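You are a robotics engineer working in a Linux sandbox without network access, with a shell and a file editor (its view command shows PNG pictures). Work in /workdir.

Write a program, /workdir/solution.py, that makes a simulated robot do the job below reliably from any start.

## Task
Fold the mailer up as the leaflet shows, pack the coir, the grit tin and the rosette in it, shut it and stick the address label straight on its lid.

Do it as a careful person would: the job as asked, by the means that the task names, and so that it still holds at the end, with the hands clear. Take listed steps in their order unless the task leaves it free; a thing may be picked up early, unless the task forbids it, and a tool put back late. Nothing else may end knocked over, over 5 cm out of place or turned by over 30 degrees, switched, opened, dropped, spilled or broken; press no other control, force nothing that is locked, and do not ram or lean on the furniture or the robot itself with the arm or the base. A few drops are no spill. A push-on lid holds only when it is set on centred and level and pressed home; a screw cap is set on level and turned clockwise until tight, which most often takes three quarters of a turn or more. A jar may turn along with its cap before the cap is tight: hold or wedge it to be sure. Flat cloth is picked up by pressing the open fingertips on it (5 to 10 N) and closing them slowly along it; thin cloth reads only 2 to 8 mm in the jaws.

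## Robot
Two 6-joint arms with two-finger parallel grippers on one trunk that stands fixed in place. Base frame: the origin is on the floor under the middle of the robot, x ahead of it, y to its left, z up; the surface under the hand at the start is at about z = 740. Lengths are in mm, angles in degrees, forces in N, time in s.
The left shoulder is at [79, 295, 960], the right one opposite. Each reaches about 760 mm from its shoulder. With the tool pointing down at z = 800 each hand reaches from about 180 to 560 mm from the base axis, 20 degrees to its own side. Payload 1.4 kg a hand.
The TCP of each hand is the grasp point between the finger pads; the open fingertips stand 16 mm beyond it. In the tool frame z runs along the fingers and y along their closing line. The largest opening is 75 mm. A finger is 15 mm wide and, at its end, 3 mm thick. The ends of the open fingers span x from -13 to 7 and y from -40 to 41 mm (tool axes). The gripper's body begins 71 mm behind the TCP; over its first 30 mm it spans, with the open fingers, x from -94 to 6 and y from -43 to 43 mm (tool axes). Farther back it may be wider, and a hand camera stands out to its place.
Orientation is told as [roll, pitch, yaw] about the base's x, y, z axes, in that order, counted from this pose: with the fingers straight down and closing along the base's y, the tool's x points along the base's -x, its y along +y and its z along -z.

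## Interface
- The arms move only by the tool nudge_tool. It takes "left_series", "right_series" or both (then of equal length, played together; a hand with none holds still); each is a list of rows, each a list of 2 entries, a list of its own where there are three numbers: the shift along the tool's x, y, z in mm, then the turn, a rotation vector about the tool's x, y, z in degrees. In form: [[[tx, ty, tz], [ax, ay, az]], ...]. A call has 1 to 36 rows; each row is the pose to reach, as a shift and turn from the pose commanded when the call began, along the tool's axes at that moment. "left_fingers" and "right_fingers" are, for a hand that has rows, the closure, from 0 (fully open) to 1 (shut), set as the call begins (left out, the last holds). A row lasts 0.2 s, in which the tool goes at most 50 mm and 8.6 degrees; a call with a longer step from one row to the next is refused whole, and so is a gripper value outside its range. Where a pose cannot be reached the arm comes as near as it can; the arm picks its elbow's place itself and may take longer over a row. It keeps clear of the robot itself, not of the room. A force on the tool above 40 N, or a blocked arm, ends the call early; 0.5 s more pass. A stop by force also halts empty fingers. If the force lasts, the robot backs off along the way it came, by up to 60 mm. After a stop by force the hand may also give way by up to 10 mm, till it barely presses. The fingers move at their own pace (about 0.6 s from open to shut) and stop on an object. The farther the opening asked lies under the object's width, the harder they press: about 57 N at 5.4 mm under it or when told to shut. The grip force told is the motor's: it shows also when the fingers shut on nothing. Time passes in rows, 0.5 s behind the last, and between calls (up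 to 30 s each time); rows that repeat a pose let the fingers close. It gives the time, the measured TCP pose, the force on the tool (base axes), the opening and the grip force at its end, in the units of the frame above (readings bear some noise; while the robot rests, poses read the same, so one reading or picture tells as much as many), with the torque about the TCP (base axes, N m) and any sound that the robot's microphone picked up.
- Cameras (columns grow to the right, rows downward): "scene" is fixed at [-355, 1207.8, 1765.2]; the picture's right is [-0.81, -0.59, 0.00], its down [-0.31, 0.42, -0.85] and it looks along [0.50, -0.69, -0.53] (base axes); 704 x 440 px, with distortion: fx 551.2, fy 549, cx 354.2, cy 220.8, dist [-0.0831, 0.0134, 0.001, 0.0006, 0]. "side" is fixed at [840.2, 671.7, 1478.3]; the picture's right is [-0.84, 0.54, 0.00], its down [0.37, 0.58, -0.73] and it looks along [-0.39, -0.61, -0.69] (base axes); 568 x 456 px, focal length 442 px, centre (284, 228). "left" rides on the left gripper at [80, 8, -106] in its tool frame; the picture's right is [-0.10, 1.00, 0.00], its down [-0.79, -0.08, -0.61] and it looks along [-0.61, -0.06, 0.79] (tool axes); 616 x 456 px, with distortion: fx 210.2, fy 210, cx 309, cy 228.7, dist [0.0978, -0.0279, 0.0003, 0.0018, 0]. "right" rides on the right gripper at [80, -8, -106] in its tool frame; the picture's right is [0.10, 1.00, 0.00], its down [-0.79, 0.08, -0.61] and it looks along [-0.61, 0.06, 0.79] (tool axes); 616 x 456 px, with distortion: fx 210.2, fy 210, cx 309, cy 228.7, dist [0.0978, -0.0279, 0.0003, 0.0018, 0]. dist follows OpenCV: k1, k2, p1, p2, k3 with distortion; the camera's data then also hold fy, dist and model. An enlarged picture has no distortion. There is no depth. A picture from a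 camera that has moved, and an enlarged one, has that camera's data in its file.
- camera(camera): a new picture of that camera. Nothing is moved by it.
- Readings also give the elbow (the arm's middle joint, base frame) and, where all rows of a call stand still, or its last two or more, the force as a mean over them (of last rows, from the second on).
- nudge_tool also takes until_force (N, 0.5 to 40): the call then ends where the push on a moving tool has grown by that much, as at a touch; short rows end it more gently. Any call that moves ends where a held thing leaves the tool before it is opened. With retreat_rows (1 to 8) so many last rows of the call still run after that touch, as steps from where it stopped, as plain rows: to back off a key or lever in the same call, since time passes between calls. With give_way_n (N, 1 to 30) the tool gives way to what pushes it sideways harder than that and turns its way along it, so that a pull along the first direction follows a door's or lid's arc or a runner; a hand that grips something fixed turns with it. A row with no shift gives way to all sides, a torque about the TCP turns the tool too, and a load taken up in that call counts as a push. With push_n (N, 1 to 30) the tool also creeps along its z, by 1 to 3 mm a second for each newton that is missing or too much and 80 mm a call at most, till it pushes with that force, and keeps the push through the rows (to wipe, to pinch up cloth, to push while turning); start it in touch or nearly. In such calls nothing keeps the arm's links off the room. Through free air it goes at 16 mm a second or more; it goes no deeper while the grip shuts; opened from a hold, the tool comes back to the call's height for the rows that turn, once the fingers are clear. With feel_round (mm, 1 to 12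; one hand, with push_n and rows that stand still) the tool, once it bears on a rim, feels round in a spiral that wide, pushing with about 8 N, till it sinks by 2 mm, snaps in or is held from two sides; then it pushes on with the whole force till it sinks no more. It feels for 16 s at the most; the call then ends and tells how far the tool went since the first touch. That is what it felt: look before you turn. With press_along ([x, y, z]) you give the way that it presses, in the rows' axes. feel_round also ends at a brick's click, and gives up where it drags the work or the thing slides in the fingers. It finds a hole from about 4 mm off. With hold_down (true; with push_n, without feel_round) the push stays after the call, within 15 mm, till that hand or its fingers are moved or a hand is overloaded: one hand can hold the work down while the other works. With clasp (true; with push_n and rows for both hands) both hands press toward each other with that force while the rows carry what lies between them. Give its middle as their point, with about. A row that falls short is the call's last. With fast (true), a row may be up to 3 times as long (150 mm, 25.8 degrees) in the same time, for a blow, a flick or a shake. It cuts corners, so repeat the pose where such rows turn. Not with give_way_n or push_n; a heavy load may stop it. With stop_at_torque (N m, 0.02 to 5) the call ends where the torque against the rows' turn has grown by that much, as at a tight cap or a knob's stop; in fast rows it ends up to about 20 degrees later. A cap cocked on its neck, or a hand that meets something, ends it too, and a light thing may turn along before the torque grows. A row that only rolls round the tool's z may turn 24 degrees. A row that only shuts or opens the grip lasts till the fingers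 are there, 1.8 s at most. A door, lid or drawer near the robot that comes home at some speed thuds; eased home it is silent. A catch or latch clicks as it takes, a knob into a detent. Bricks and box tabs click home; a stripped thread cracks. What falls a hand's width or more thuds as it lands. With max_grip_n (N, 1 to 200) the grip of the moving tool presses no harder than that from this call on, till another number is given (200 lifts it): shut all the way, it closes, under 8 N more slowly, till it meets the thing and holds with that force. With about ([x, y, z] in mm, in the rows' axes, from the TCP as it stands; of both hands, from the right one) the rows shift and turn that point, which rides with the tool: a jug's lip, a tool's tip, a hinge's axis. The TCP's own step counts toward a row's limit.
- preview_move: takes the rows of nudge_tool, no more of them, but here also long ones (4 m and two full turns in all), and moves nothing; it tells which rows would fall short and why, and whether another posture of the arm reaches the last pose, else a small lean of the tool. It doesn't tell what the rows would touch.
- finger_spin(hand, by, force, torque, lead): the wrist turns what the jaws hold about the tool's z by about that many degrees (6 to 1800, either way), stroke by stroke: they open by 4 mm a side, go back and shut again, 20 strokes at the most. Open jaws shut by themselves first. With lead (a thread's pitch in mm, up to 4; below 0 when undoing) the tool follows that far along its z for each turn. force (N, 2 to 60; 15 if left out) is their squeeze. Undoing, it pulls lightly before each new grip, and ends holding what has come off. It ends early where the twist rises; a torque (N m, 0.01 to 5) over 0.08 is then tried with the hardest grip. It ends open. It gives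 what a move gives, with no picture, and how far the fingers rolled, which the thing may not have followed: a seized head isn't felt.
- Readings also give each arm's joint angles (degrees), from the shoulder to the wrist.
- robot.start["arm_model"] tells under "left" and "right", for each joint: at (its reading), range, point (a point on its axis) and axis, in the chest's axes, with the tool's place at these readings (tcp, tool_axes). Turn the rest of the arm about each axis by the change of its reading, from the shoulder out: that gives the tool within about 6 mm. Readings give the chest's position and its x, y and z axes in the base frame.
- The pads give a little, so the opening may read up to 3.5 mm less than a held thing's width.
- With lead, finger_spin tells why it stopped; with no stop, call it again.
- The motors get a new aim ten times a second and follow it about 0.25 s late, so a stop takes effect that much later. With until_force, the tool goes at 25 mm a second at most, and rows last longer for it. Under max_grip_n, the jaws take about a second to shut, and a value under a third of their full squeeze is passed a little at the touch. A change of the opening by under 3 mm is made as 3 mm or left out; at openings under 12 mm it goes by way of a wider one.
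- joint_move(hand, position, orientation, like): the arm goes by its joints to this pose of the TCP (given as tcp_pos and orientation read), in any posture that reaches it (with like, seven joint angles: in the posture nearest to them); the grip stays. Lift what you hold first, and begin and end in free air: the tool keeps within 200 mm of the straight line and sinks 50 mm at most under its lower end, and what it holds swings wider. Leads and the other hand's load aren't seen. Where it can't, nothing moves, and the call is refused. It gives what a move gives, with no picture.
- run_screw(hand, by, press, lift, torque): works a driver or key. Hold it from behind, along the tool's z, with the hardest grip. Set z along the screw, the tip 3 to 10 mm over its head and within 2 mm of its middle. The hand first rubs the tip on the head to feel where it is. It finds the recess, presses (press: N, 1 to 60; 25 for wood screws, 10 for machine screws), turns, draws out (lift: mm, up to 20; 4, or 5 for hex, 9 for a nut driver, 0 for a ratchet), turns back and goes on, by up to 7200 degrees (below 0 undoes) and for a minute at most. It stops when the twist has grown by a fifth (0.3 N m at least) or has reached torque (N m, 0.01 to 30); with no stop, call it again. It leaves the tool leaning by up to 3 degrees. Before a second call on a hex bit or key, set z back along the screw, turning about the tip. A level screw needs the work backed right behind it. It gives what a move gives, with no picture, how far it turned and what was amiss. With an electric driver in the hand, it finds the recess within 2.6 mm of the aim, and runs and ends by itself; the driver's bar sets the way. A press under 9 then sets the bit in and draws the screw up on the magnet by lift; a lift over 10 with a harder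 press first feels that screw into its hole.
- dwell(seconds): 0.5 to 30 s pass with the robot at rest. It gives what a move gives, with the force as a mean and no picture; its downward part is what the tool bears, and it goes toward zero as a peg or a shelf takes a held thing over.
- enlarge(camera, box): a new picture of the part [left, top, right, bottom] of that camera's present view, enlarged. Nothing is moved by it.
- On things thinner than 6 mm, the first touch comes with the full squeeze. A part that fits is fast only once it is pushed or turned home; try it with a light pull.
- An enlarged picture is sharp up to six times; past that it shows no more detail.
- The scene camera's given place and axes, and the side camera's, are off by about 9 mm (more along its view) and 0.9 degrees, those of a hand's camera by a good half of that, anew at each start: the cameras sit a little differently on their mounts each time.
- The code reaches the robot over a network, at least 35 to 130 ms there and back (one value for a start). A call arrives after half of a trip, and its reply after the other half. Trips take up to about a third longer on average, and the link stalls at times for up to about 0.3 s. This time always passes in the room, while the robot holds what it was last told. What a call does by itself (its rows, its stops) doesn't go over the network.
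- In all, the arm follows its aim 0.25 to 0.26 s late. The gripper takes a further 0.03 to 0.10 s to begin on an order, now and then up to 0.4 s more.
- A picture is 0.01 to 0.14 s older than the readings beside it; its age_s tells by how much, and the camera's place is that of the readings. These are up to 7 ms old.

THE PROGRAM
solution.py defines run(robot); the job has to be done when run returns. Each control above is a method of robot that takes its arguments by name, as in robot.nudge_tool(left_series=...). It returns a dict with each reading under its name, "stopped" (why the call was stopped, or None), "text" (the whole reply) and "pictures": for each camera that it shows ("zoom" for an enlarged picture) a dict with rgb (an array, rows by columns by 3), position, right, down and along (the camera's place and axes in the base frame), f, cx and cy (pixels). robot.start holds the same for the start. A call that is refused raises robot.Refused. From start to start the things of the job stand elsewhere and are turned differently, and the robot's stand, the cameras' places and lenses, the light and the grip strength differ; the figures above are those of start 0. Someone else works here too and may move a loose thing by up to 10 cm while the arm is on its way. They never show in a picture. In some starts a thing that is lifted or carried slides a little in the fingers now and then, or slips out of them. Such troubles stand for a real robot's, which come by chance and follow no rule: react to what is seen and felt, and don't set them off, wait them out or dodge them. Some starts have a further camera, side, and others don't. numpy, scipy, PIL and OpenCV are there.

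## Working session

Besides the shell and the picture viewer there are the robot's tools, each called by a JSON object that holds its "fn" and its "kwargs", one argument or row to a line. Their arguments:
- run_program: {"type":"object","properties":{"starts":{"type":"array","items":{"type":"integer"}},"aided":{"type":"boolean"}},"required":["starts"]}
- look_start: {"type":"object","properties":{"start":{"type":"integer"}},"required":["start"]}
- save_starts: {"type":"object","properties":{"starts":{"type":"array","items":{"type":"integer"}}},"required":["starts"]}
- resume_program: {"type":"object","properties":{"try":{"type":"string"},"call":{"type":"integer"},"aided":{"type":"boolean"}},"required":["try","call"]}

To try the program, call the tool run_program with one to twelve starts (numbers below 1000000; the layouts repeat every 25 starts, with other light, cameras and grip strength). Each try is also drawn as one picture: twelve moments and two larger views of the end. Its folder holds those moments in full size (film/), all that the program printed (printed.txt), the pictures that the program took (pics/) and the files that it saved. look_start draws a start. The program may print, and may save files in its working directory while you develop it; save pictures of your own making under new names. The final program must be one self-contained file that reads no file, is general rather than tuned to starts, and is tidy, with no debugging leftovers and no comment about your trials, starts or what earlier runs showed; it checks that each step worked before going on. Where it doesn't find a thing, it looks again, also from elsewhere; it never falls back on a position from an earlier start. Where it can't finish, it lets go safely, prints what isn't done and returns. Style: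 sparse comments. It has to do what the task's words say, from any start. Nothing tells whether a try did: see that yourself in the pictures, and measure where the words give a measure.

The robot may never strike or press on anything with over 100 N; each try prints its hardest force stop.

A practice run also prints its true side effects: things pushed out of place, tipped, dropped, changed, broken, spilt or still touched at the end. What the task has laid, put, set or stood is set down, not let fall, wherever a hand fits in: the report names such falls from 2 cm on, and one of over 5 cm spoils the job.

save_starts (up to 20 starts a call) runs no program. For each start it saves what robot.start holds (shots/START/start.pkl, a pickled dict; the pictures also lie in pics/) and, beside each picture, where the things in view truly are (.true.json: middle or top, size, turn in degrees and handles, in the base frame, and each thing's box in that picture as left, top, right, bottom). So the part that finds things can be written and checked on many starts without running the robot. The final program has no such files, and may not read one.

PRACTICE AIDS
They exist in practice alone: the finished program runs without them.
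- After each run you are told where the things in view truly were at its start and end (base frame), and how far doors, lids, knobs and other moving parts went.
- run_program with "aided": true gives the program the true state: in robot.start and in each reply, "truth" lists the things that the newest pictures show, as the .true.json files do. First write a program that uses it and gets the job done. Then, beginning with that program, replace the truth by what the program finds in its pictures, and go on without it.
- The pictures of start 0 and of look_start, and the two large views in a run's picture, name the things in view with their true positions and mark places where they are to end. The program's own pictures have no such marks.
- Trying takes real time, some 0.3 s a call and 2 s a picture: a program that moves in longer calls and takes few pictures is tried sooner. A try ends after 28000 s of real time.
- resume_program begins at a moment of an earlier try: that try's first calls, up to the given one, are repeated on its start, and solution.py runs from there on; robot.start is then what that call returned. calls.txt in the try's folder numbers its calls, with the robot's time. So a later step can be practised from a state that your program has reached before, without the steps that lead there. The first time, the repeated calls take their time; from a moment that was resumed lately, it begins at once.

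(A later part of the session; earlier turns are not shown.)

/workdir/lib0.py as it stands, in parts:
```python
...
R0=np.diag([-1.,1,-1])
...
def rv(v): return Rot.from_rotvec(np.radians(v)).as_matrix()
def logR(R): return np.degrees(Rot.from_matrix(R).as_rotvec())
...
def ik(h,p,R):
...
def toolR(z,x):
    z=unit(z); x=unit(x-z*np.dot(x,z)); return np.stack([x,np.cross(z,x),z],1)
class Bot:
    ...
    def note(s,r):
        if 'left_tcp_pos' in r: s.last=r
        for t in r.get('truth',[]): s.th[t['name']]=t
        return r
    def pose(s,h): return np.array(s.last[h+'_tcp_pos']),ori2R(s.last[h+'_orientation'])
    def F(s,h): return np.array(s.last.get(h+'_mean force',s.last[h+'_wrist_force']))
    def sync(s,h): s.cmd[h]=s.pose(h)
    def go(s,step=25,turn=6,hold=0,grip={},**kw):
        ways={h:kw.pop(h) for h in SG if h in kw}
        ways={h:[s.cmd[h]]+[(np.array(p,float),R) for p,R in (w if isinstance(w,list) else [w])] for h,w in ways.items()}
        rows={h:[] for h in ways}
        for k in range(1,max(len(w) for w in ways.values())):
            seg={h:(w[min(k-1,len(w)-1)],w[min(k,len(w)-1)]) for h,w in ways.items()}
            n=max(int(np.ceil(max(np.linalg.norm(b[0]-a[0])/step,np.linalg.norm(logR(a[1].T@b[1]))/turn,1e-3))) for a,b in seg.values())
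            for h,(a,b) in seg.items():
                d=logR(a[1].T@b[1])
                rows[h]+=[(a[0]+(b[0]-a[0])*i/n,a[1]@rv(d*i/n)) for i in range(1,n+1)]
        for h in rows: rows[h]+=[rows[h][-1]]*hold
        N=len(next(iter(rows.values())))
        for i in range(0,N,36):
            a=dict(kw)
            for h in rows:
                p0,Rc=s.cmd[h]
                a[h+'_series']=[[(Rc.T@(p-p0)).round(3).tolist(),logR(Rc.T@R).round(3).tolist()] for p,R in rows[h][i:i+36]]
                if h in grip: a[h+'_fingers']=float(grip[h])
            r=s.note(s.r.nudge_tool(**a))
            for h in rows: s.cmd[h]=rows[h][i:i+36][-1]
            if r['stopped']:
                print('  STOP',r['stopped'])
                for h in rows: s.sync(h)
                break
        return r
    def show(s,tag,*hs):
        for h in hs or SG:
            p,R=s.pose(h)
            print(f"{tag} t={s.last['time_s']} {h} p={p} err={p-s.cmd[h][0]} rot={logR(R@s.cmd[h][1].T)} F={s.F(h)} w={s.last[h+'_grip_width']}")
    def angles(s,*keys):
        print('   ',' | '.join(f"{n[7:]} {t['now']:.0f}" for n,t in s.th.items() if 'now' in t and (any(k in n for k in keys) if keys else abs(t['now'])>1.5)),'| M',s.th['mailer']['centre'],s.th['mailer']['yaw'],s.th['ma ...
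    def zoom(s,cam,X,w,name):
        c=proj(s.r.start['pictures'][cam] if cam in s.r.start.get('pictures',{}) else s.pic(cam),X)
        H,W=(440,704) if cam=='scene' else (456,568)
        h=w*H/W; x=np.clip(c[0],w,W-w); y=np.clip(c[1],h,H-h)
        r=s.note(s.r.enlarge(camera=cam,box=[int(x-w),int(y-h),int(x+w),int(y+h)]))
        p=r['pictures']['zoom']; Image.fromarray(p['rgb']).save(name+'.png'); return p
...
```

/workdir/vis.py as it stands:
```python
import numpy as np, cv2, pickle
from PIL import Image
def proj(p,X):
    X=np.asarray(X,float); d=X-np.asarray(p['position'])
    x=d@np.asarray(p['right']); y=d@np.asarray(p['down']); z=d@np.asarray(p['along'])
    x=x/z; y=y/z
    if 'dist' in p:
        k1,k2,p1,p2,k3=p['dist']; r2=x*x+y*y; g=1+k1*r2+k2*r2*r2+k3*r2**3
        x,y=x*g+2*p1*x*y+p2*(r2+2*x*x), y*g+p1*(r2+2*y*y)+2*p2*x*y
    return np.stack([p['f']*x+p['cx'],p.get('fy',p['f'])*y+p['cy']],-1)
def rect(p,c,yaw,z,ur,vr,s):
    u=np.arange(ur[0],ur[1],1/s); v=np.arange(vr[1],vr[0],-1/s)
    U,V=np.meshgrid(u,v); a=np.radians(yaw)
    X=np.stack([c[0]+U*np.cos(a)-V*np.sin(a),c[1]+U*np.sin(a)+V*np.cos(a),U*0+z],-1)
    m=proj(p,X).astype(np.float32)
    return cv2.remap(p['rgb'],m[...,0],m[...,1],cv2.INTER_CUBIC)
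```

View /workdir/v/a.png

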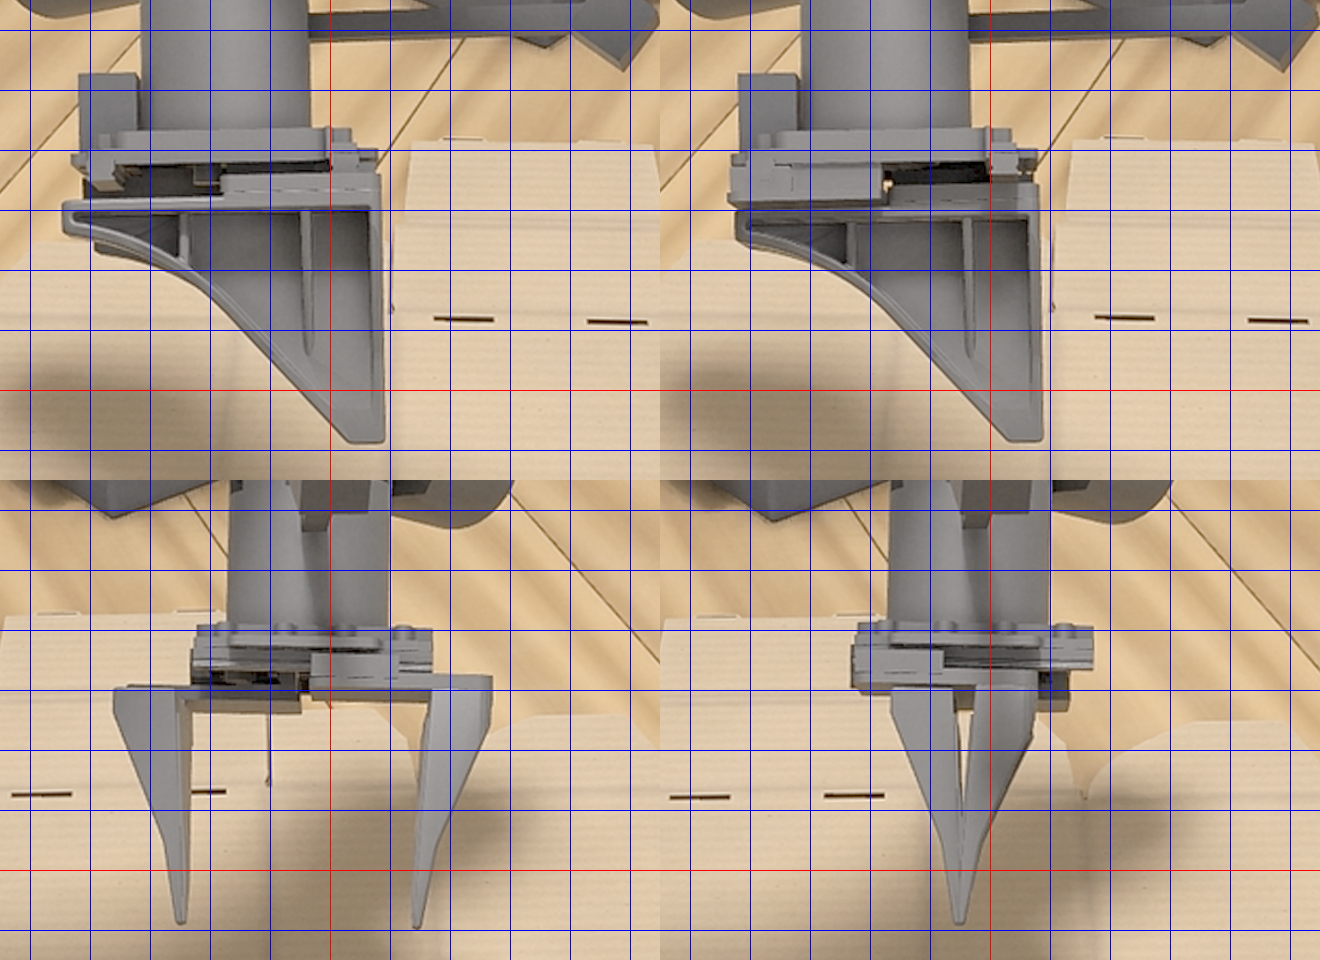

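```bash
cd /workdir; cat >> lib0.py <<'E'
TIP=np.array([1,0,16.])
class Frame:
    def __init__(s,B):
        m=B.th['mailer']; s.o=np.array([m['centre'][0],m['centre'][1],740.]); s.R=rv([0,0,m['yaw']+90])
    def __call__(s,tip,z=(0,0,-1),x=(-1,0,0),at=TIP):
        R=s.R@toolR(z,np.array(x,float)); return s.o+s.R@np.array(tip,float)-R@at,R
    def tip(s,B,h,at=TIP):
        p,R=B.pose(h); return s.R.T@(p+R@at-s.o)
def sd(a): return np.sin(np.radians(a))
def cd(a): return np.cos(np.radians(a))
E
cat > solution.py <<'E'
import sys; sys.path.insert(0,'/workdir')
from lib0 import *
def run(robot):
    B=Bot(robot); M=Frame(B)
    hz=(0,.35,-1); hx=(-1,-.5,0)
    B.go(right=M((30,-80,40),hz,hx),left=M((-100,120,150),(0,-.2,-1),(0,1,0)),grip={'left':1,'right':1},hold=2)
    for z in [15,8,4,0,-4,-8,-12]:
        B.go(right=M((30,-80,z),hz,hx),hold=3); B.show('hold %d'%z,'right'); print(M.tip(B,'right'))
    r=B.note(robot.dwell(seconds=3)); B.show('dwell','right')
    lz=(0,-.2,-1); lx=(0,1,0)
    for z in [30,10,4,0,-4]:
        B.go(left=M((-148,70,z),lz,lx),hold=2); B.show('down %d'%z,'left'); print(M.tip(B,'left'))
    B.zoom('scene',M((-130,70,10))[0],60,'a0')
    for a in [-140,-134,-128]:
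        B.go(left=M((a,70,-2),lz,lx),hold=2); B.show('in %d'%a,'left'); print(M.tip(B,'left'))
    B.zoom('scene',M((-130,70,10))[0],60,'a1'); B.angles()
    for t in [5,10,20,30]:
        B.go(left=M((-64-64*cd(t),70,64*sd(t)),lz,lx),hold=2); B.show('arc %d'%t,'left'); print(M.tip(B,'left')); B.angles()
    B.zoom('scene',M((-130,70,10))[0],60,'a2'); B.angles()
E
cat > cat.py <<'E'
import sys,glob
from PIL import Image
d=sorted(glob.glob('/workdir/runs/*'))[-1] if not sys.argv[1].isdigit() else glob.glob('/workdir/runs/%s_*'%sys.argv[1])[0]
names=[a for a in sys.argv[1:] if not a.isdigit()]
fs=[f for n in names for f in sorted(glob.glob(d+'/'+n+'.png'))]
ims=[Image.open(f) for f in fs]; n=len(ims); c=1 if n==1 else 2 if n<=4 else 3 if n<=9 else 4
w=min(704,1600//c); h=int(w*max(i.size[1]/i.size[0] for i in ims))
W=Image.new('RGB',(w*c,h*((n+c-1)//c)))
for j,i in enumerate(ims): W.paste(i.resize((w,int(w*i.size[1]/i.size[0])),Image.LANCZOS),((j%c)*w,(j//c)*h))
W.save('/workdir/v/a.png'); print(d,[f.split('/')[-1] for f in fs])
E
```

```text
(no output)
```

{"fn": "run_program", "kwargs": {
  "starts": [1],
  "aided": true
}}

```text
start 1: the program ran to its end; ended at 32 s after 24 calls; force stops 0; side effects: parcel is still touched; picture: runs/009_start1/film.png
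truly, at the start (base frame, mm): mailer middle [318.0, 11.0, 741.0], turned -90.0 degrees; coir middle [345.0, 336.0, 760.0], turned 78.0 degrees; mailer inside top [322.0, 11.0, 743.0], turned -90.0 degrees; grit tin middle [428.0, 317.0, 760.0], turned 78.0 degrees; rosette middle [509.0, 298.0, 766.0], turned 78.0 degrees; address label middle [383.0, -396.0, 815.0], turned -59.0 degrees; mailer front wall middle [219.0, 11.0, 741.0], turned to 0.0 degrees (shut 90.0, open 0.0); mailer right front ear middle [220.0, -118.0, 741.0], turned to -0.0 degrees (shut 90.0, open 0.0); mailer right outer wall middle [317.0, -127.0, 741.0], turned to 0.0 degrees (shut 90.0, open 0.0); mailer right wall top middle [317.0, -165.0, 741.0], turned to 0.0 degrees (shut 90.0, open 0.0); mailer back wall middle [416.0, 10.0, 741.0], turned to -0.0 degrees (shut 90.0, open 0.0); mailer right back ear middle [414.0, -118.0, 741.0], turned to 0.0 degrees (shut 90.0, open 0.0); mailer right inner wall middle [317.0, -202.0, 741.0], turned to 0.0 degrees (shut 90.0, open 0.0); mailer left front ear middle [221.0, 140.0, 741.0], turned to -0.0 degrees (shut 90.0, open 0.0); mailer left outer wall middle [318.0, 149.0, 741.0], turned to 0.0 degrees (shut 90.0, open 0.0); mailer left wall top middle [318.0, 187.0, 741.0], turned to 0.0 degrees (shut 90.0, open 0.0)
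truly, at the end (base frame, mm): mailer middle [317.0, 11.0, 741.0], turned -90.0 degrees; coir middle [345.0, 336.0, 760.0], turned 78.0 degrees; mailer inside top [321.0, 11.0, 743.0], turned -90.0 degrees; grit tin middle [428.0, 317.0, 760.0], turned 78.0 degrees; rosette middle [509.0, 298.0, 766.0], turned 78.0 degrees; address label middle [383.0, -396.0, 815.0], turned -59.0 degrees; mailer right outer wall middle [317.0, -127.0, 742.0], turned to 0.0 degrees (shut 90.0, open 0.0); mailer right back ear middle [414.0, -118.0, 742.0], turned to 0.0 degrees (shut 90.0, open 0.0); mailer right wall top middle [317.0, -164.0, 742.0], turned to -0.0 degrees (shut 90.0, open 0.0); mailer back wall middle [416.0, 11.0, 741.0], turned to 0.0 degrees (shut 90.0, open 0.0); mailer left front ear middle [221.0, 141.0, 742.0], turned to -0.0 degrees (shut 90.0, open 0.0); mailer right inner wall middle [317.0, -202.0, 742.0], turned to -0.0 degrees (shut 90.0, open 0.0); mailer right front ear middle [220.0, -117.0, 742.0], turned to 0.0 degrees (shut 90.0, open 0.0); mailer front wall middle [219.0, 12.0, 742.0], turned to 0.0 degrees (shut 90.0, open 0.0); mailer left outer wall middle [318.0, 149.0, 742.0], turned to -0.0 degrees (shut 90.0, open 0.0); mailer left wall top middle [318.0, 187.0, 742.0], turned to -0.0 degrees (shut 90.0, open 0.0)
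truly, parts that move: mailer front wall turns from 90 (shut) to 0 (open) degrees: 0 at the start, 0 to 0 on the way, 0 at the end; mailer right front ear turns from 90 (shut) to 0 (open) degrees: -0 at the start, -0 to -0 on the way, 0 at the end; mailer right outer wall turns from 90 (shut) to 0 (open) degrees: 0 at the start, 0 to 0 on the way, 0 at the end; mailer right wall top turns from 90 (shut) to 0 (open) degrees: 0 at the start, 0 to 0 on the way, -0 at the end; mailer back wall turns from 90 (shut) to 0 (open) degrees: -0 at the start, -0 to -0 on the way, 0 at the end; mailer right back ear turns from 90 (shut) to 0 (open) degrees: 0 at the start, 0 to 0 on the way, 0 at the end; mailer right inner wall turns from 90 (shut) to 0 (open) degrees: 0 at the start, 0 to 0 on the way, -0 at the end; mailer left front ear turns from 90 (shut) to 0 (open) degrees: -0 at the start, -0 to -0 on the way, -0 at the end
.6 -1.1  1.4] rot=[-0.6 -0.1 -0.6] F=[-1.1 -0.1  2.8] w=0.0
[ 29.5 -81.3   5.3]
hold 0 t=9.9 right p=[347.7 -74.8 758.1] err=[-1.2 -0.9  2.9] rot=[-0.4  0.  -0.5] F=[-0.8 -0.5  5.6] w=0.0
[ 28.8 -81.    2.8]
hold -4 t=11.3 right p=[347.  -74.2 757.1] err=[-1.9 -0.3  5.9] rot=[ 0.2  0.6 -0.6] F=[-3.1 -3.8 12.7] w=0.0
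[ 28.  -80.3   1.9]
hold -8 t=12.7 right p=[346.6 -74.2 756.1] err=[-2.3 -0.3  8.9] rot=[ 0.3  1.  -0.6] F=[-1.4 -5.9 21.2] w=0.0
[ 27.5 -80.2   0.9]
hold -12 t=14.2 right p=[345.8 -74.1 754.7] err=[-3.1 -0.2 11.5] rot=[ 0.4  1.5 -0.7] F=[ 0.6 -8.4 29.1] w=0.0
[ 26.6 -80.1  -0.5]
dwell t=17.8 right p=[345.9 -74.  754.7] err=[-3.  -0.1 11.5] rot=[ 0.5  1.5 -0.7] F=[ 1.1 -8.1 29.2] w=0.0
down 30 t=19.6 left p=[181.6  98.1 819.1] err=[11.6 14.9 33.2] rot=[ 0.1  0.7 -0.6] F=[-1.   0.6  2.2] w=0.0
[-136.6   85.    63.2]
down 10 t=20.4 left p=[182.4  96.8 819.3] err=[12.4 13.6 53.4] rot=[-0.3  0.5 -0.5] F=[0.2 1.  3.1] w=0.0
[-135.8   83.6   63.4]
down 4 t=21.2 left p=[182.3  96.8 819.3] err=[12.3 13.6 59.4] rot=[-0.3  0.5 -0.5] F=[0.9 0.8 3.3] w=0.0
[-135.9   83.6   63.4]
down 0 t=22.0 left p=[182.3  96.9 819.2] err=[12.3 13.7 63.3] rot=[-0.3  0.5 -0.5] F=[0.4 0.9 1.9] w=0.0
[-135.9   83.7   63.3]
down -4 t=22.9 left p=[182.3  96.9 819.2] err=[12.3 13.7 67.3] rot=[-0.3  0.5 -0.5] F=[0.9 1.3 2. ] w=0.0
[-135.9   83.7   63.3]
in -140 t=24.4 left p=[189.7  96.1 820.2] err=[11.7 12.9 66.3] rot=[-0.6  0.2  0.5] F=[-3.3  3.3  0.6] w=0.0
[-128.3   82.8   64.3]
in -134 t=25.6 left p=[196.2  96.  820.2] err=[12.2 12.8 66.3] rot=[-0.6  0.1  0.5] F=[-3.5  3.2  0.3] w=0.0
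[-121.8   82.7   64.3]
in -128 t=26.8 left p=[203.6  96.4 819.4] err=[13.6 13.2 65.5] rot=[-0.5 -0.1  0.5] F=[-3.7  2.6  0.7] w=0.0
[-114.4   83.1   63.5]
     | M [317.0, 11.0, 741.0] -90.0 0
arc 5 t=28.3 left p=[203.4  96.9 826.4] err=[13.2 13.7 64.9] rot=[-0.2  0.1  0.6] F=[-1.1 -0.1 -2.8] w=0.0
[-114.6   83.7   70.5]
     | M [317.0, 11.0, 741.0] -90.0 0
arc 10 t=29.5 left p=[203.7  96.6 831.5] err=[12.7 13.4 64.5] rot=[-0.2  0.1  0.6] F=[-0.2 -0.8 -3.8] w=0.0
[-114.3   83.4   75.6]
     | M [317.0, 11.0, 741.0] -90.0 0
arc 20 t=30.7 left p=[206.   96.2 843.2] err=[12.1 13.  65.4] rot=[-0.2  0.1  0.6] F=[-0.2 -1.7 -2.9] w=0.0
[-112.    83.    87.3]
     | M [317.0, 11.0, 741.0] -90.0 0
arc 30 t=31.9 left p=[210.8  96.5 853. ] err=[12.2 13.3 65.1] rot=[-0.1 -0.   0.5] F=[-0.4 -1.2 -3.5] w=0.0
[-107.2   83.3   97.1]
     | M [317.0, 11.0, 741.0] -90.0 0
     | M [317.0, 11.0, 741.0] -90.0 0
```

```bash
cd /workdir; cat $(ls -d runs/* | tail -1)/printed.txt; python3 cat.py 'a?'
```

```text
hold 15 t=5.6 right p=[347.5 -75.5 771.9] err=[-1.4 -1.6  1.7] rot=[-0.6 -0.  -0.6] F=[-1.3 -0.1  2.8] w=0.0
[ 28.7 -81.8  16.6]
hold 8 t=7.0 right p=[348.  -74.6 765.1] err=[-0.9 -0.7  1.9] rot=[-0.6 -0.1 -0.5] F=[-1.2 -0.5  2.8] w=0.0
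[ 29.2 -80.9   9.8]
hold 4 t=8.5 right p=[348.3 -75.  760.6] err=[-0.6 -1.1  1.4] rot=[-0.6 -0.1 -0.6] F=[-1.1 -0.1  2.8] w=0.0
[ 29.5 -81.3   5.3]
hold 0 t=9.9 right p=[347.7 -74.8 758.1] err=[-1.2 -0.9  2.9] rot=[-0.4  0.  -0.5] F=[-0.8 -0.5  5.6] w=0.0
[ 28.8 -81.    2.8]
hold -4 t=11.3 right p=[347.  -74.2 757.1] err=[-1.9 -0.3  5.9] rot=[ 0.2  0.6 -0.6] F=[-3.1 -3.8 12.7] w=0.0
[ 28.  -80.3   1.9]
hold -8 t=12.7 right p=[346.6 -74.2 756.1] err=[-2.3 -0.3  8.9] rot=[ 0.3  1.  -0.6] F=[-1.4 -5.9 21.2] w=0.0
[ 27.5 -80.2   0.9]
hold -12 t=14.2 right p=[345.8 -74.1 754.7] err=[-3.1 -0.2 11.5] rot=[ 0.4  1.5 -0.7] F=[ 0.6 -8.4 29.1] w=0.0
[ 26.6 -80.1  -0.5]
dwell t=17.8 right p=[345.9 -74.  754.7] err=[-3.  -0.1 11.5] rot=[ 0.5  1.5 -0.7] F=[ 1.1 -8.1 29.2] w=0.0
down 30 t=19.6 left p=[181.6  98.1 819.1] err=[11.6 14.9 33.2] rot=[ 0.1  0.7 -0.6] F=[-1.   0.6  2.2] w=0.0
[-136.6   85.    63.2]
down 10 t=20.4 left p=[182.4  96.8 819.3] err=[12.4 13.6 53.4] rot=[-0.3  0.5 -0.5] F=[0.2 1.  3.1] w=0.0
[-135.8   83.6   63.4]
down 4 t=21.2 left p=[182.3  96.8 819.3] err=[12.3 13.6 59.4] rot=[-0.3  0.5 -0.5] F=[0.9 0.8 3.3] w=0.0
[-135.9   83.6   63.4]
down 0 t=22.0 left p=[182.3  96.9 819.2] err=[12.3 13.7 63.3] rot=[-0.3  0.5 -0.5] F=[0.4 0.9 1.9] w=0.0
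[-135.9   83.7   63.3]
down -4 t=22.9 left p=[182.3  96.9 819.2] err=[12.3 13.7 67.3] rot=[-0.3  0.5 -0.5] F=[0.9 1.3 2. ] w=0.0
[-135.9   83.7   63.3]
in -140 t=24.4 left p=[189.7  96.1 820.2] err=[11.7 12.9 66.3] rot=[-0.6  0.2  0.5] F=[-3.3  3.3  0.6] w=0.0
[-128.3   82.8   64.3]
in -134 t=25.6 left p=[196.2  96.  820.2] err=[12.2 12.8 66.3] rot=[-0.6  0.1  0.5] F=[-3.5  3.2  0.3] w=0.0
[-121.8   82.7   64.3]
in -128 t=26.8 left p=[203.6  96.4 819.4] err=[13.6 13.2 65.5] rot=[-0.5 -0.1  0.5] F=[-3.7  2.6  0.7] w=0.0
[-114.4   83.1   63.5]
     | M [317.0, 11.0, 741.0] -90.0 0
arc 5 t=28.3 left p=[203.4  96.9 826.4] err=[13.2 13.7 64.9] rot=[-0.2  0.1  0.6] F=[-1.1 -0.1 -2.8] w=0.0
[-114.6   83.7   70.5]
     | M [317.0, 11.0, 741.0] -90.0 0
arc 10 t=29.5 left p=[203.7  96.6 831.5] err=[12.7 13.4 64.5] rot=[-0.2  0.1  0.6] F=[-0.2 -0.8 -3.8] w=0.0
[-114.3   83.4   75.6]
     | M [317.0, 11.0, 741.0] -90.0 0
arc 20 t=30.7 left p=[206.   96.2 843.2] err=[12.1 13.  65.4] rot=[-0.2  0.1  0.6] F=[-0.2 -1.7 -2.9] w=0.0
[-112.    83.    87.3]
     | M [317.0, 11.0, 741.0] -90.0 0
arc 30 t=31.9 left p=[210.8  96.5 853. ] err=[12.2 13.3 65.1] rot=[-0.1 -0.   0.5] F=[-0.4 -1.2 -3.5] w=0.0
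[-107.2   83.3   97.1]
     | M [317.0, 11.0, 741.0] -90.0 0
     | M [317.0, 11.0, 741.0] -90.0 0
/workdir/runs/009_start1 ['a0.png', 'a1.png', 'a2.png']
```

View /workdir/v/a.png

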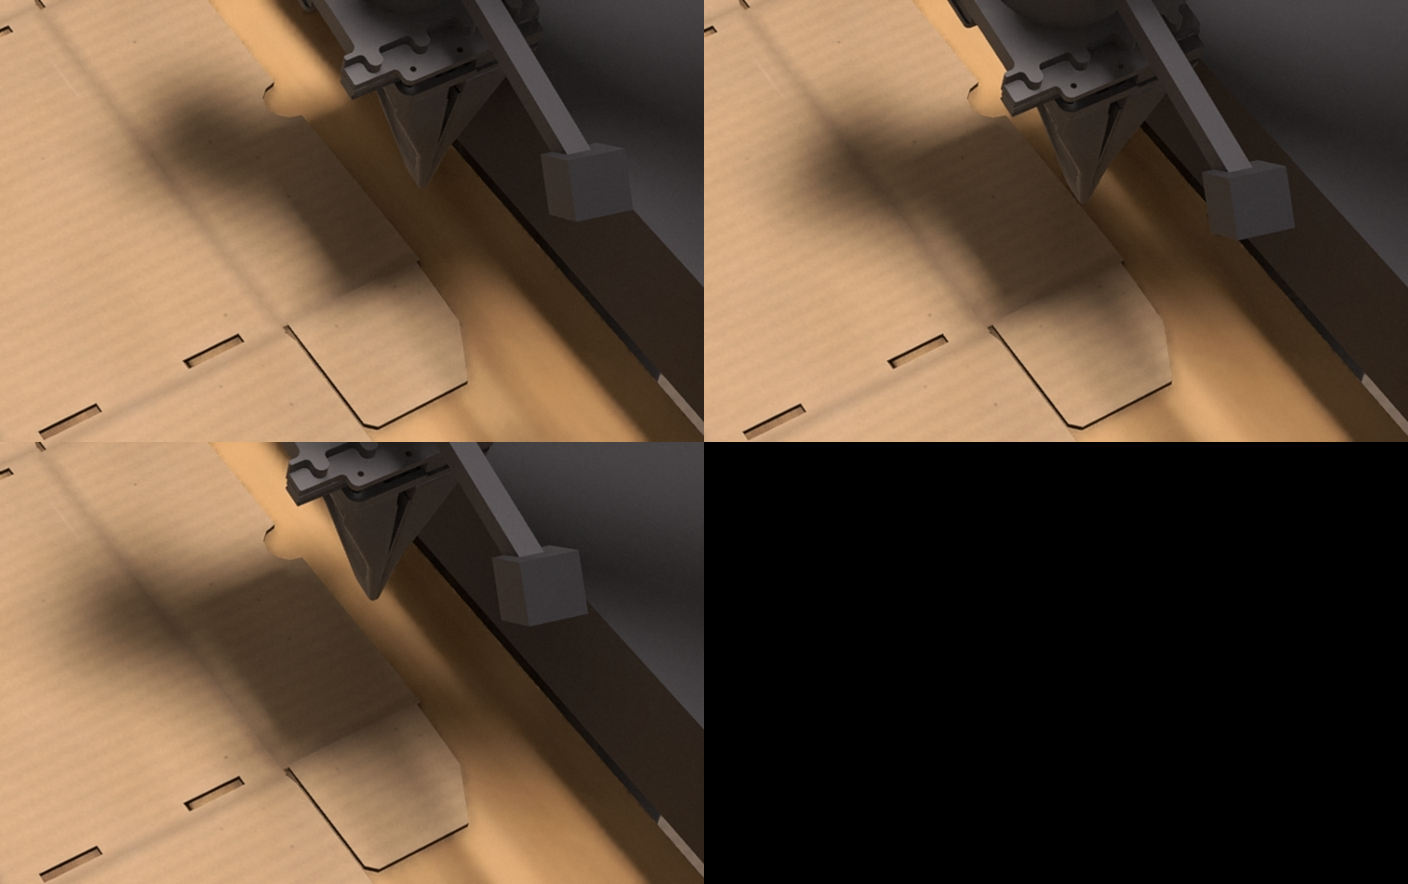

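```bash
cd /workdir; cat >> lib0.py <<'E'
def tolog():
    sys.stdout=open('log.txt','w',buffering=1)
def extra(r):
    return [l for l in r['text'].split('\n') if not l.startswith(('left_','right_','chest','time_s','left joints','right joints'))]
E
cat > solution.py <<'E'
import sys; sys.path.insert(0,'/workdir')
from lib0 import *
def run(robot):
    tolog()
    B=Bot(robot); M=Frame(B)
    B.go(right=([300,-400,950],R0),left=M((-100,120,150),(0,-.2,-1),(0,1,0)),grip={'left':1,'right':1},hold=2)
    lz=(0,-.2,-1); lx=(0,1,0)
    def prev(h,p,R):
        p0,Rc=B.cmd[h]
        return robot.preview_move(**{h+'_series':[[(Rc.T@(p-p0)).tolist(),logR(Rc.T@R).tolist()]]})
    r=prev('left',*M((-148,70,0),lz,lx)); print(r)
    r=prev('left',*M((-100,70,0),lz,lx)); print(r)
    for z,x in [((0,0,-1),(0,1,0)),((0,0,-1),(-1,0,0)),((0,-.7,-.7),(0,1,0)),((-.3,0,-1),(0,1,0))]:
      for a in [-160,-145,-130,-115,-100,-85]:
        p,R=M((a,120,0),z,x); print(z,x,p,ik('left',p,R)[1].round(),prev('left',p,R)['text'][:200])
    r=B.go(left=M((-148,70,0),lz,lx),hold=2); print(extra(r),r['stopped']); print(r.keys())
E
```

```text
(no output)
```

{"fn": "run_program", "kwargs": {
  "starts": [1],
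  "aided": true
}}

```text
start 1: the program ran to its end; ended at 9 s after 28 calls; force stops 0; side effects: none; picture: runs/010_start1/film.png
truly, at the start (base frame, mm): mailer middle [318.0, 11.0, 741.0], turned -90.0 degrees; coir middle [345.0, 336.0, 760.0], turned 78.0 degrees; mailer inside top [322.0, 11.0, 743.0], turned -90.0 degrees; grit tin middle [428.0, 317.0, 760.0], turned 78.0 degrees; rosette middle [509.0, 298.0, 766.0], turned 78.0 degrees; address label middle [383.0, -396.0, 815.0], turned -59.0 degrees; mailer front wall middle [219.0, 11.0, 741.0], turned to 0.0 degrees (shut 90.0, open 0.0); mailer right front ear middle [220.0, -118.0, 741.0], turned to -0.0 degrees (shut 90.0, open 0.0); mailer right outer wall middle [317.0, -127.0, 741.0], turned to 0.0 degrees (shut 90.0, open 0.0); mailer right wall top middle [317.0, -165.0, 741.0], turned to 0.0 degrees (shut 90.0, open 0.0); mailer back wall middle [416.0, 10.0, 741.0], turned to -0.0 degrees (shut 90.0, open 0.0); mailer right back ear middle [414.0, -118.0, 741.0], turned to 0.0 degrees (shut 90.0, open 0.0); mailer right inner wall middle [317.0, -202.0, 741.0], turned to 0.0 degrees (shut 90.0, open 0.0); mailer left front ear middle [221.0, 140.0, 741.0], turned to -0.0 degrees (shut 90.0, open 0.0); mailer left outer wall middle [318.0, 149.0, 741.0], turned to 0.0 degrees (shut 90.0, open 0.0); mailer left wall top middle [318.0, 187.0, 741.0], turned to 0.0 degrees (shut 90.0, open 0.0)
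truly, at the end (base frame, mm): mailer middle [318.0, 11.0, 741.0], turned -90.0 degrees; coir middle [345.0, 336.0, 760.0], turned 78.0 degrees; mailer inside top [322.0, 11.0, 743.0], turned -90.0 degrees; grit tin middle [428.0, 317.0, 760.0], turned 78.0 degrees; rosette middle [509.0, 298.0, 766.0], turned 78.0 degrees; address label middle [383.0, -396.0, 815.0], turned -59.0 degrees; mailer left front ear middle [221.0, 140.0, 741.0], turned to -0.0 degrees (shut 90.0, open 0.0); mailer front wall middle [219.0, 11.0, 741.0], turned to 0.0 degrees (shut 90.0, open 0.0); mailer left outer wall middle [318.0, 149.0, 741.0], turned to 0.0 degrees (shut 90.0, open 0.0); mailer left wall top middle [318.0, 187.0, 741.0], turned to 0.0 degrees (shut 90.0, open 0.0); mailer left inner wall middle [318.0, 224.0, 741.0], turned to 0.0 degrees (shut 90.0, open 0.0); label feeder middle [415.0, -377.0, 777.0], turned -59.0 degrees; mailer left back ear middle [415.0, 139.0, 741.0], turned to 0.0 degrees (shut 90.0, open 0.0); mailer right front ear middle [220.0, -118.0, 741.0], turned to -0.0 degrees (shut 90.0, open 0.0); mailer back wall middle [416.0, 10.0, 741.0], turned to -0.0 degrees (shut 90.0, open 0.0); mailer right outer wall middle [317.0, -127.0, 741.0], turned to 0.0 degrees (shut 90.0, open 0.0)
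truly, parts that move: mailer front wall turns from 90 (shut) to 0 (open) degrees: 0 at the start, 0 to 0 on the way, 0 at the end; mailer right front ear turns from 90 (shut) to 0 (open) degrees: -0 at the start, -0 to -0 on the way, -0 at the end; mailer right outer wall turns from 90 (shut) to 0 (open) degrees: 0 at the start, 0 to 0 on the way, 0 at the end; mailer right wall top turns from 90 (shut) to 0 (open) degrees: 0 at the start, 0 to 0 on the way, 0 at the end; mailer back wall turns from 90 (shut) to 0 (open) degrees: -0 at the start, -0 to -0 on the way, -0 at the end; mailer right back ear turns from 90 (shut) to 0 (open) degrees: 0 at the start, 0 to 0 on the way, 0 at the end; mailer right inner wall turns from 90 (shut) to 0 (open) degrees: 0 at the start, 0 to 0 on the way, 0 at the end; mailer left front ear turns from 90 (shut) to 0 (open) degrees: -0 at the start, -0 to -0 on the way, -0 at the end
```

```bash
cd /workdir; cat $(ls -d runs/* | tail -1)/log.txt | cut -c1-900
```

```text
{'stopped': None, 'text': "left hand would fall short: row 1 (row 1: the arm would meet the robot's body; short by 57.0 mm and 0.0 degrees; no clear posture reaches the last pose from here; it does with the tool turned by [0.0, 29.0, -6.0] degrees about the base axes)", 'left hand would fall short': "row 1 (row 1: the arm would meet the robot's body; short by 57.0 mm and 0.0 degrees; no clear posture reaches the last pose from here; it does with the tool turned by [0.0, 29.0, -6.0] degrees about the base axes)", 'truth': [{'name': 'mailer', 'centre': [318.0, 11.0, 741.0], 'size': [206.0, 128.0, 3.0], 'yaw': -90.0, 'tilt': 0, 'foot_top_z': [740.0, 743.0]}, {'name': 'coir', 'centre': [345.0, 336.0, 760.0], 'size': [64.0, 44.0, 22.0], 'yaw': 78.0, 'tilt': 0, 'foot_top_z':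 [749.0, 771.0]}, {'name': 'mailer inside', 'top': [322.0, 11.0, 743.0], 'size': [162.0, 101.0], 'yaw': -90.0}, {'name': 
{'stopped': None, 'text': 'every row is in reach', 'every row is in reach': '', 'truth': [{'name': 'mailer', 'centre': [318.0, 11.0, 741.0], 'size': [206.0, 128.0, 3.0], 'yaw': -90.0, 'tilt': 0, 'foot_top_z': [740.0, 743.0]}, {'name': 'coir', 'centre': [345.0, 336.0, 760.0], 'size': [64.0, 44.0, 22.0], 'yaw': 78.0, 'tilt': 0, 'foot_top_z': [749.0, 771.0]}, {'name': 'mailer inside', 'top': [322.0, 11.0, 743.0], 'size': [162.0, 101.0], 'yaw': -90.0}, {'name': 'grit tin', 'centre': [428.0, 317.0, 760.0], 'size': [51.0, 51.0, 23.0], 'yaw': 78.0, 'tilt': 0, 'foot_top_z': [749.0, 772.0]}, {'name': 'rosette', 'centre': [509.0, 298.0, 766.0], 'size': [43.0, 46.0, 33.0], 'yaw': 78.0, 'tilt': 0, 'foot_top_z': [749.0, 782.0]}, {'name': 'address label', 'centre': [383.0, -396.0, 815.0], 'size': [100.0, 92.0, 0.0], 'yaw': -59.0, 'tilt': 0, 'foot_top_z': [814.0, 816.0]}, {'name': 'mailer left front ea
(0, 0, -1) (0, 1, 0) [158. 130. 756.] 31.0 left hand would fall short: row 1 (row 1: the arm would meet the robot's body; short by 66.0 mm and 5.0 degrees; no clear posture reaches the last pose from here)
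(0, 0, -1) (0, 1, 0) [173. 130. 756.] 33.0 left hand would fall short: row 1 (row 1: the arm would meet the robot's body; short by 50.0 mm and 4.0 degrees; no clear posture reaches the last pose from here; it does with the tool turned by [0.0,
(0, 0, -1) (0, 1, 0) [188. 130. 756.] 35.0 left hand would fall short: row 1 (row 1: the arm would meet the robot's body; short by 42.0 mm and 3.0 degrees; no clear posture reaches the last pose from here; it does with the tool turned by [0.0,
(0, 0, -1) (0, 1, 0) [203. 130. 756.] 37.0 left hand would fall short: row 1 (row 1: the arm would meet the robot's body; short by 28.0 mm and 2.0 degrees; no clear posture reaches the last pose from here; it does with the tool turned by [0.0,
(0, 0, -1) (0, 1, 0) [218. 130. 756.] 39.0 every row is in reach
(0, 0, -1) (0, 1, 0) [233. 130. 756.] 41.0 every row is in reach
(0, 0, -1) (-1, 0, 0) [159. 131. 756.] 28.0 left hand would fall short: row 1 (row 1: the arm would meet the robot's body; short by 62.0 mm and 35.0 degrees; no clear posture reaches the last pose from here; it does with the tool turned by [-21
(0, 0, -1) (-1, 0, 0) [174. 131. 756.] 30.0 every row is in reach
(0, 0, -1) (-1, 0, 0) [189. 131. 756.] 33.0 every row is in reach
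(0, 0, -1) (-1, 0, 0) [204. 131. 756.] 35.0 every row is in reach
(0, 0, -1) (-1, 0, 0) [219. 131. 756.] 38.0 every row is in reach
(0, 0, -1) (-1, 0, 0) [234. 131. 756.] 41.0 every row is in reach
(0, -0.7, -0.7) (0, 1, 0) [158.  141.6 752. ] -5.0 left hand would fall short: row 1 (row 1: the arm would meet the robot's body; short by 74.0 mm and 15.0 degrees; no clear posture reaches the last pose from here)
(0, -0.7, -0.7) (0, 1, 0) [173.  141.6 752. ] -1.0 left hand would fall short: row 1 (row 1: the arm would meet the robot's body; short by 60.0 mm and 12.0 degrees; no clear posture reaches the last pose from here; it does with the tool turned by [0.0
(0, -0.7, -0.7) (0, 1, 0) [188.  141.6 752. ] 2.0 left hand would fall short: row 1 (row 1: the arm would meet the robot's body; short by 57.0 mm and 12.0 degrees; no clear posture reaches the last pose from here; it does with the tool turned by [0.0
(0, -0.7, -0.7) (0, 1, 0) [203.  141.6 752. ] 6.0 left hand would fall short: row 1 (row 1: the arm would meet the robot's body; short by 7.0 mm and 2.0 degrees; no clear posture reaches the last pose from here; it does with the tool turned by [0.0, 
(0, -0.7, -0.7) (0, 1, 0) [218.  141.6 752. ] 9.0 every row is in reach
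(0, -0.7, -0.7) (0, 1, 0) [233.  141.6 752. ] 13.0 every row is in reach
(-0.3, 0, -1) (0, 1, 0) [162.6 130.  755.3] 41.0 left hand would fall short: row 1 (row 1: the arm would meet the robot's body; short by 39.0 mm and 5.0 degrees; no clear posture reaches the last pose from here; it does with the tool turned by [0.0,
(-0.3, 0, -1) (0, 1, 0) [177.6 130.  755.3] 43.0 left hand would fall short: row 1 (row 1: the arm would meet the robot's body; short by 24.0 mm and 3.0 degrees; no clear posture reaches the last pose from here; it does with the tool turned by [0.0,
(-0.3, 0, -1) (0, 1, 0) [192.6 130.  755.3] 46.0 every row is in reach
(-0.3, 0, -1) (0, 1, 0) [207.6 130.  755.3] 48.0 every row is in reach
(-0.3, 0, -1) (0, 1, 0) [222.6 130.  755.3] 51.0 every row is in reach
(-0.3, 0, -1) (0, 1, 0) [237.6 130.  755.3] 50.0 every row is in reach
["left hand out of reach, approached as far as the arm can: row 5 (row 5: the arm would meet the robot's body; short by 12.0 mm and 0.0 degrees)"] None
dict_keys(['stopped', 'text', 'time_s', 'left_tcp_pos', 'left_orientation', 'left_wrist_force', 'left_moment', 'left_grip_width', 'left_grasp_force', 'left_joint angles', 'left_elbow', 'left hand out of reach, approached as far as the arm can', 'right_tcp_pos', 'right_orientation', 'right_wrist_force', 'right_moment', 'right_grip_width', 'right_grasp_force', 'right_joint angles', 'right_elbow', "left joints allow a turn about the tool's z of", 'chest position', 'chest axes', 'truth', 'pictures'])
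```

```bash
cd /workdir; python3 - <<'E'
s=open('lib0.py').read()
s=s.replace("""            if r['stopped']:
""","""            for h in rows:
                if h+' hand out of reach' in r['text']: print('  SHORT',extra(r)); s.sync(h)
            if r['stopped']:
""")
open('lib0.py','w').write(s)
E
cat > solution.py <<'E'
import sys; sys.path.insert(0,'/workdir')
from lib0 import *
def run(robot):
    tolog()
    B=Bot(robot); M=Frame(B)
    hz=(0,.35,-1); hx=(-1,-.5,0)
    lz=(0,-.2,-1); lx=(0,1,0)
    B.go(right=M((30,-80,40),hz,hx),left=M((-148,70,100),lz,lx),grip={'left':1,'right':1},hold=2)
    B.go(right=M((30,-80,-4),hz,hx),hold=3); B.show('hold','right')
    for z in [10,-3]:
        B.go(left=M((-148,70,z),lz,lx),hold=2); print(M.tip(B,'left'),B.F('left'))
    B.zoom('scene',M((-130,70,10))[0],60,'a0')
    for a in [-140,-134,-128]:
        B.go(left=M((a,70,-2),lz,lx),hold=2); print(a,M.tip(B,'left'),B.F('left'))
    B.zoom('scene',M((-130,70,10))[0],60,'a1'); B.angles()
    for t in [5,10,20,30,45]:
        B.go(left=M((-64-64*cd(t),70,64*sd(t)),lz,lx),hold=2); print(t,M.tip(B,'left'),B.F('left')); B.angles()
        if t==10: B.zoom('scene',M((-130,70,10))[0],60,'a2')
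    B.zoom('scene',M((-130,70,10))[0],60,'a3'); B.angles()
E
```

```text
(no output)
```

{"fn": "run_program", "kwargs": {
  "starts": [15],
  "aided": true
}}

```text
start 15: the program ran to its end; ended at 21 s after 16 calls; force stops 0; side effects: parcel is still touched; picture: runs/011_start15/film.png
truly, at the start (base frame, mm): mailer middle [368.0, 19.0, 741.0], turned -91.0 degrees; coir middle [482.0, 425.0, 760.0], turned -83.0 degrees; mailer inside top [372.0, 19.0, 743.0], turned -91.0 degrees; grit tin middle [398.0, 415.0, 760.0], turned -83.0 degrees; rosette middle [315.0, 407.0, 766.0], turned -83.0 degrees; address label middle [375.0, -320.0, 815.0], turned -100.0 degrees; mailer right front ear middle [269.0, -109.0, 741.0], turned to -0.0 degrees (shut 90.0, open 0.0); mailer front wall middle [269.0, 20.0, 741.0], turned to 0.0 degrees (shut 90.0, open 0.0); mailer right outer wall middle [366.0, -119.0, 741.0], turned to 0.0 degrees (shut 90.0, open 0.0); mailer right wall top middle [365.0, -157.0, 741.0], turned to 0.0 degrees (shut 90.0, open 0.0); mailer right inner wall middle [365.0, -194.0, 741.0], turned to 0.0 degrees (shut 90.0, open 0.0); mailer left front ear middle [272.0, 149.0, 741.0], turned to -0.0 degrees (shut 90.0, open 0.0); mailer right back ear middle [463.0, -111.0, 741.0], turned to 0.0 degrees (shut 90.0, open 0.0); mailer back wall middle [466.0, 18.0, 741.0], turned to -0.0 degrees (shut 90.0, open 0.0); mailer left outer wall middle [369.0, 157.0, 741.0], turned to 0.0 degrees (shut 90.0, open 0.0); goods board middle [398.0, 415.0, 744.0], turned -83.0 degrees
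truly, at the end (base frame, mm): mailer middle [368.0, 19.0, 741.0], turned -91.0 degrees; coir middle [482.0, 425.0, 760.0], turned -83.0 degrees; mailer inside top [372.0, 19.0, 743.0], turned -91.0 degrees; grit tin middle [398.0, 415.0, 760.0], turned -83.0 degrees; rosette middle [315.0, 407.0, 766.0], turned -83.0 degrees; address label middle [375.0, -320.0, 815.0], turned -100.0 degrees; mailer right outer wall middle [366.0, -119.0, 742.0], turned to 0.0 degrees (shut 90.0, open 0.0); mailer right back ear middle [463.0, -111.0, 742.0], turned to 0.0 degrees (shut 90.0, open 0.0); mailer right wall top middle [365.0, -157.0, 742.0], turned to -0.0 degrees (shut 90.0, open 0.0); mailer left front ear middle [272.0, 149.0, 742.0], turned to -0.0 degrees (shut 90.0, open 0.0); mailer front wall middle [269.0, 20.0, 742.0], turned to 0.0 degrees (shut 90.0, open 0.0); mailer back wall middle [466.0, 18.0, 741.0], turned to 0.0 degrees (shut 90.0, open 0.0); mailer right inner wall middle [365.0, -194.0, 742.0], turned to -0.0 degrees (shut 90.0, open 0.0); mailer right front ear middle [269.0, -108.0, 742.0], turned to 0.0 degrees (shut 90.0, open 0.0); mailer left outer wall middle [369.0, 157.0, 742.0], turned to -0.0 degrees (shut 90.0, open 0.0); mailer left wall top middle [370.0, 195.0, 742.0], turned to -0.0 degrees (shut 90.0, open 0.0)
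truly, parts that move: mailer right front ear turns from 90 (shut) to 0 (open) degrees: -0 at the start, -0 to -0 on the way, 0 at the end; mailer front wall turns from 90 (shut) to 0 (open) degrees: 0 at the start, 0 to 0 on the way, 0 at the end; mailer right outer wall turns from 90 (shut) to 0 (open) degrees: 0 at the start, 0 to 0 on the way, 0 at the end; mailer right wall top turns from 90 (shut) to 0 (open) degrees: 0 at the start, 0 to 0 on the way, -0 at the end; mailer right inner wall turns from 90 (shut) to 0 (open) degrees: 0 at the start, 0 to 0 on the way, -0 at the end; mailer left front ear turns from 90 (shut) to 0 (open) degrees: -0 at the start, -0 to -0 on the way, -0 at the end; mailer right back ear turns from 90 (shut) to 0 (open) degrees: 0 at the start, 0 to 0 on the way, 0 at the end; mailer back wall turns from 90 (shut) to 0 (open) degrees: -0 at the start, -0 to -0 on the way, 0 at the end
```

```bash
cd /workdir; cat $(ls -d runs/* | tail -1)/log.txt | cut -c1-900;  python3 cat.py 'a?'
```

```text
hold t=6.8 right p=[392.4 -68.7 758.7] err=[-5.  -2.3  7.5] rot=[-0.1  1.6 -0.4] F=[-0.1 -1.4 12.5] w=0.0
[-149.6   72.5   10.9] [-0.8 -0.5  2.2]
[-151.3   74.9   -0.7] [-1.6  1.2 11.5]
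-140 [-150.    75.4   -0.2] [-6.2  2.5 10.9]
-134 [-149.5   75.2   -0.1] [-7.8  2.7  9.4]
-128 [-149.2   75.    -0. ] [-9.4  2.1  8.7]
     | M [368.0, 19.0, 741.0] -91.0 0
5 [-131.9   72.     4.8] [-0.2 -1.  -3.1]
     | M [368.0, 19.0, 741.0] -91.0 0
10 [-128.4   68.3    9.6] [-0.5 -0.6 -3.7]
     | M [368.0, 19.0, 741.0] -91.0 0
20 [-125.2   69.1   20.8] [-0.6 -1.  -3.6]
     | M [368.0, 19.0, 741.0] -91.0 0
30 [-120.4   69.5   31.7] [-0.4 -0.6 -3.8]
     | M [368.0, 19.0, 741.0] -91.0 0
45 [-109.5   70.1   44. ] [-0.1 -0.8 -3.6]
     | M [368.0, 19.0, 741.0] -91.0 0
     | M [368.0, 19.0, 741.0] -91.0 0
/workdir/runs/011_start15 ['a0.png', 'a1.png', 'a2.png', 'a3.png']
```

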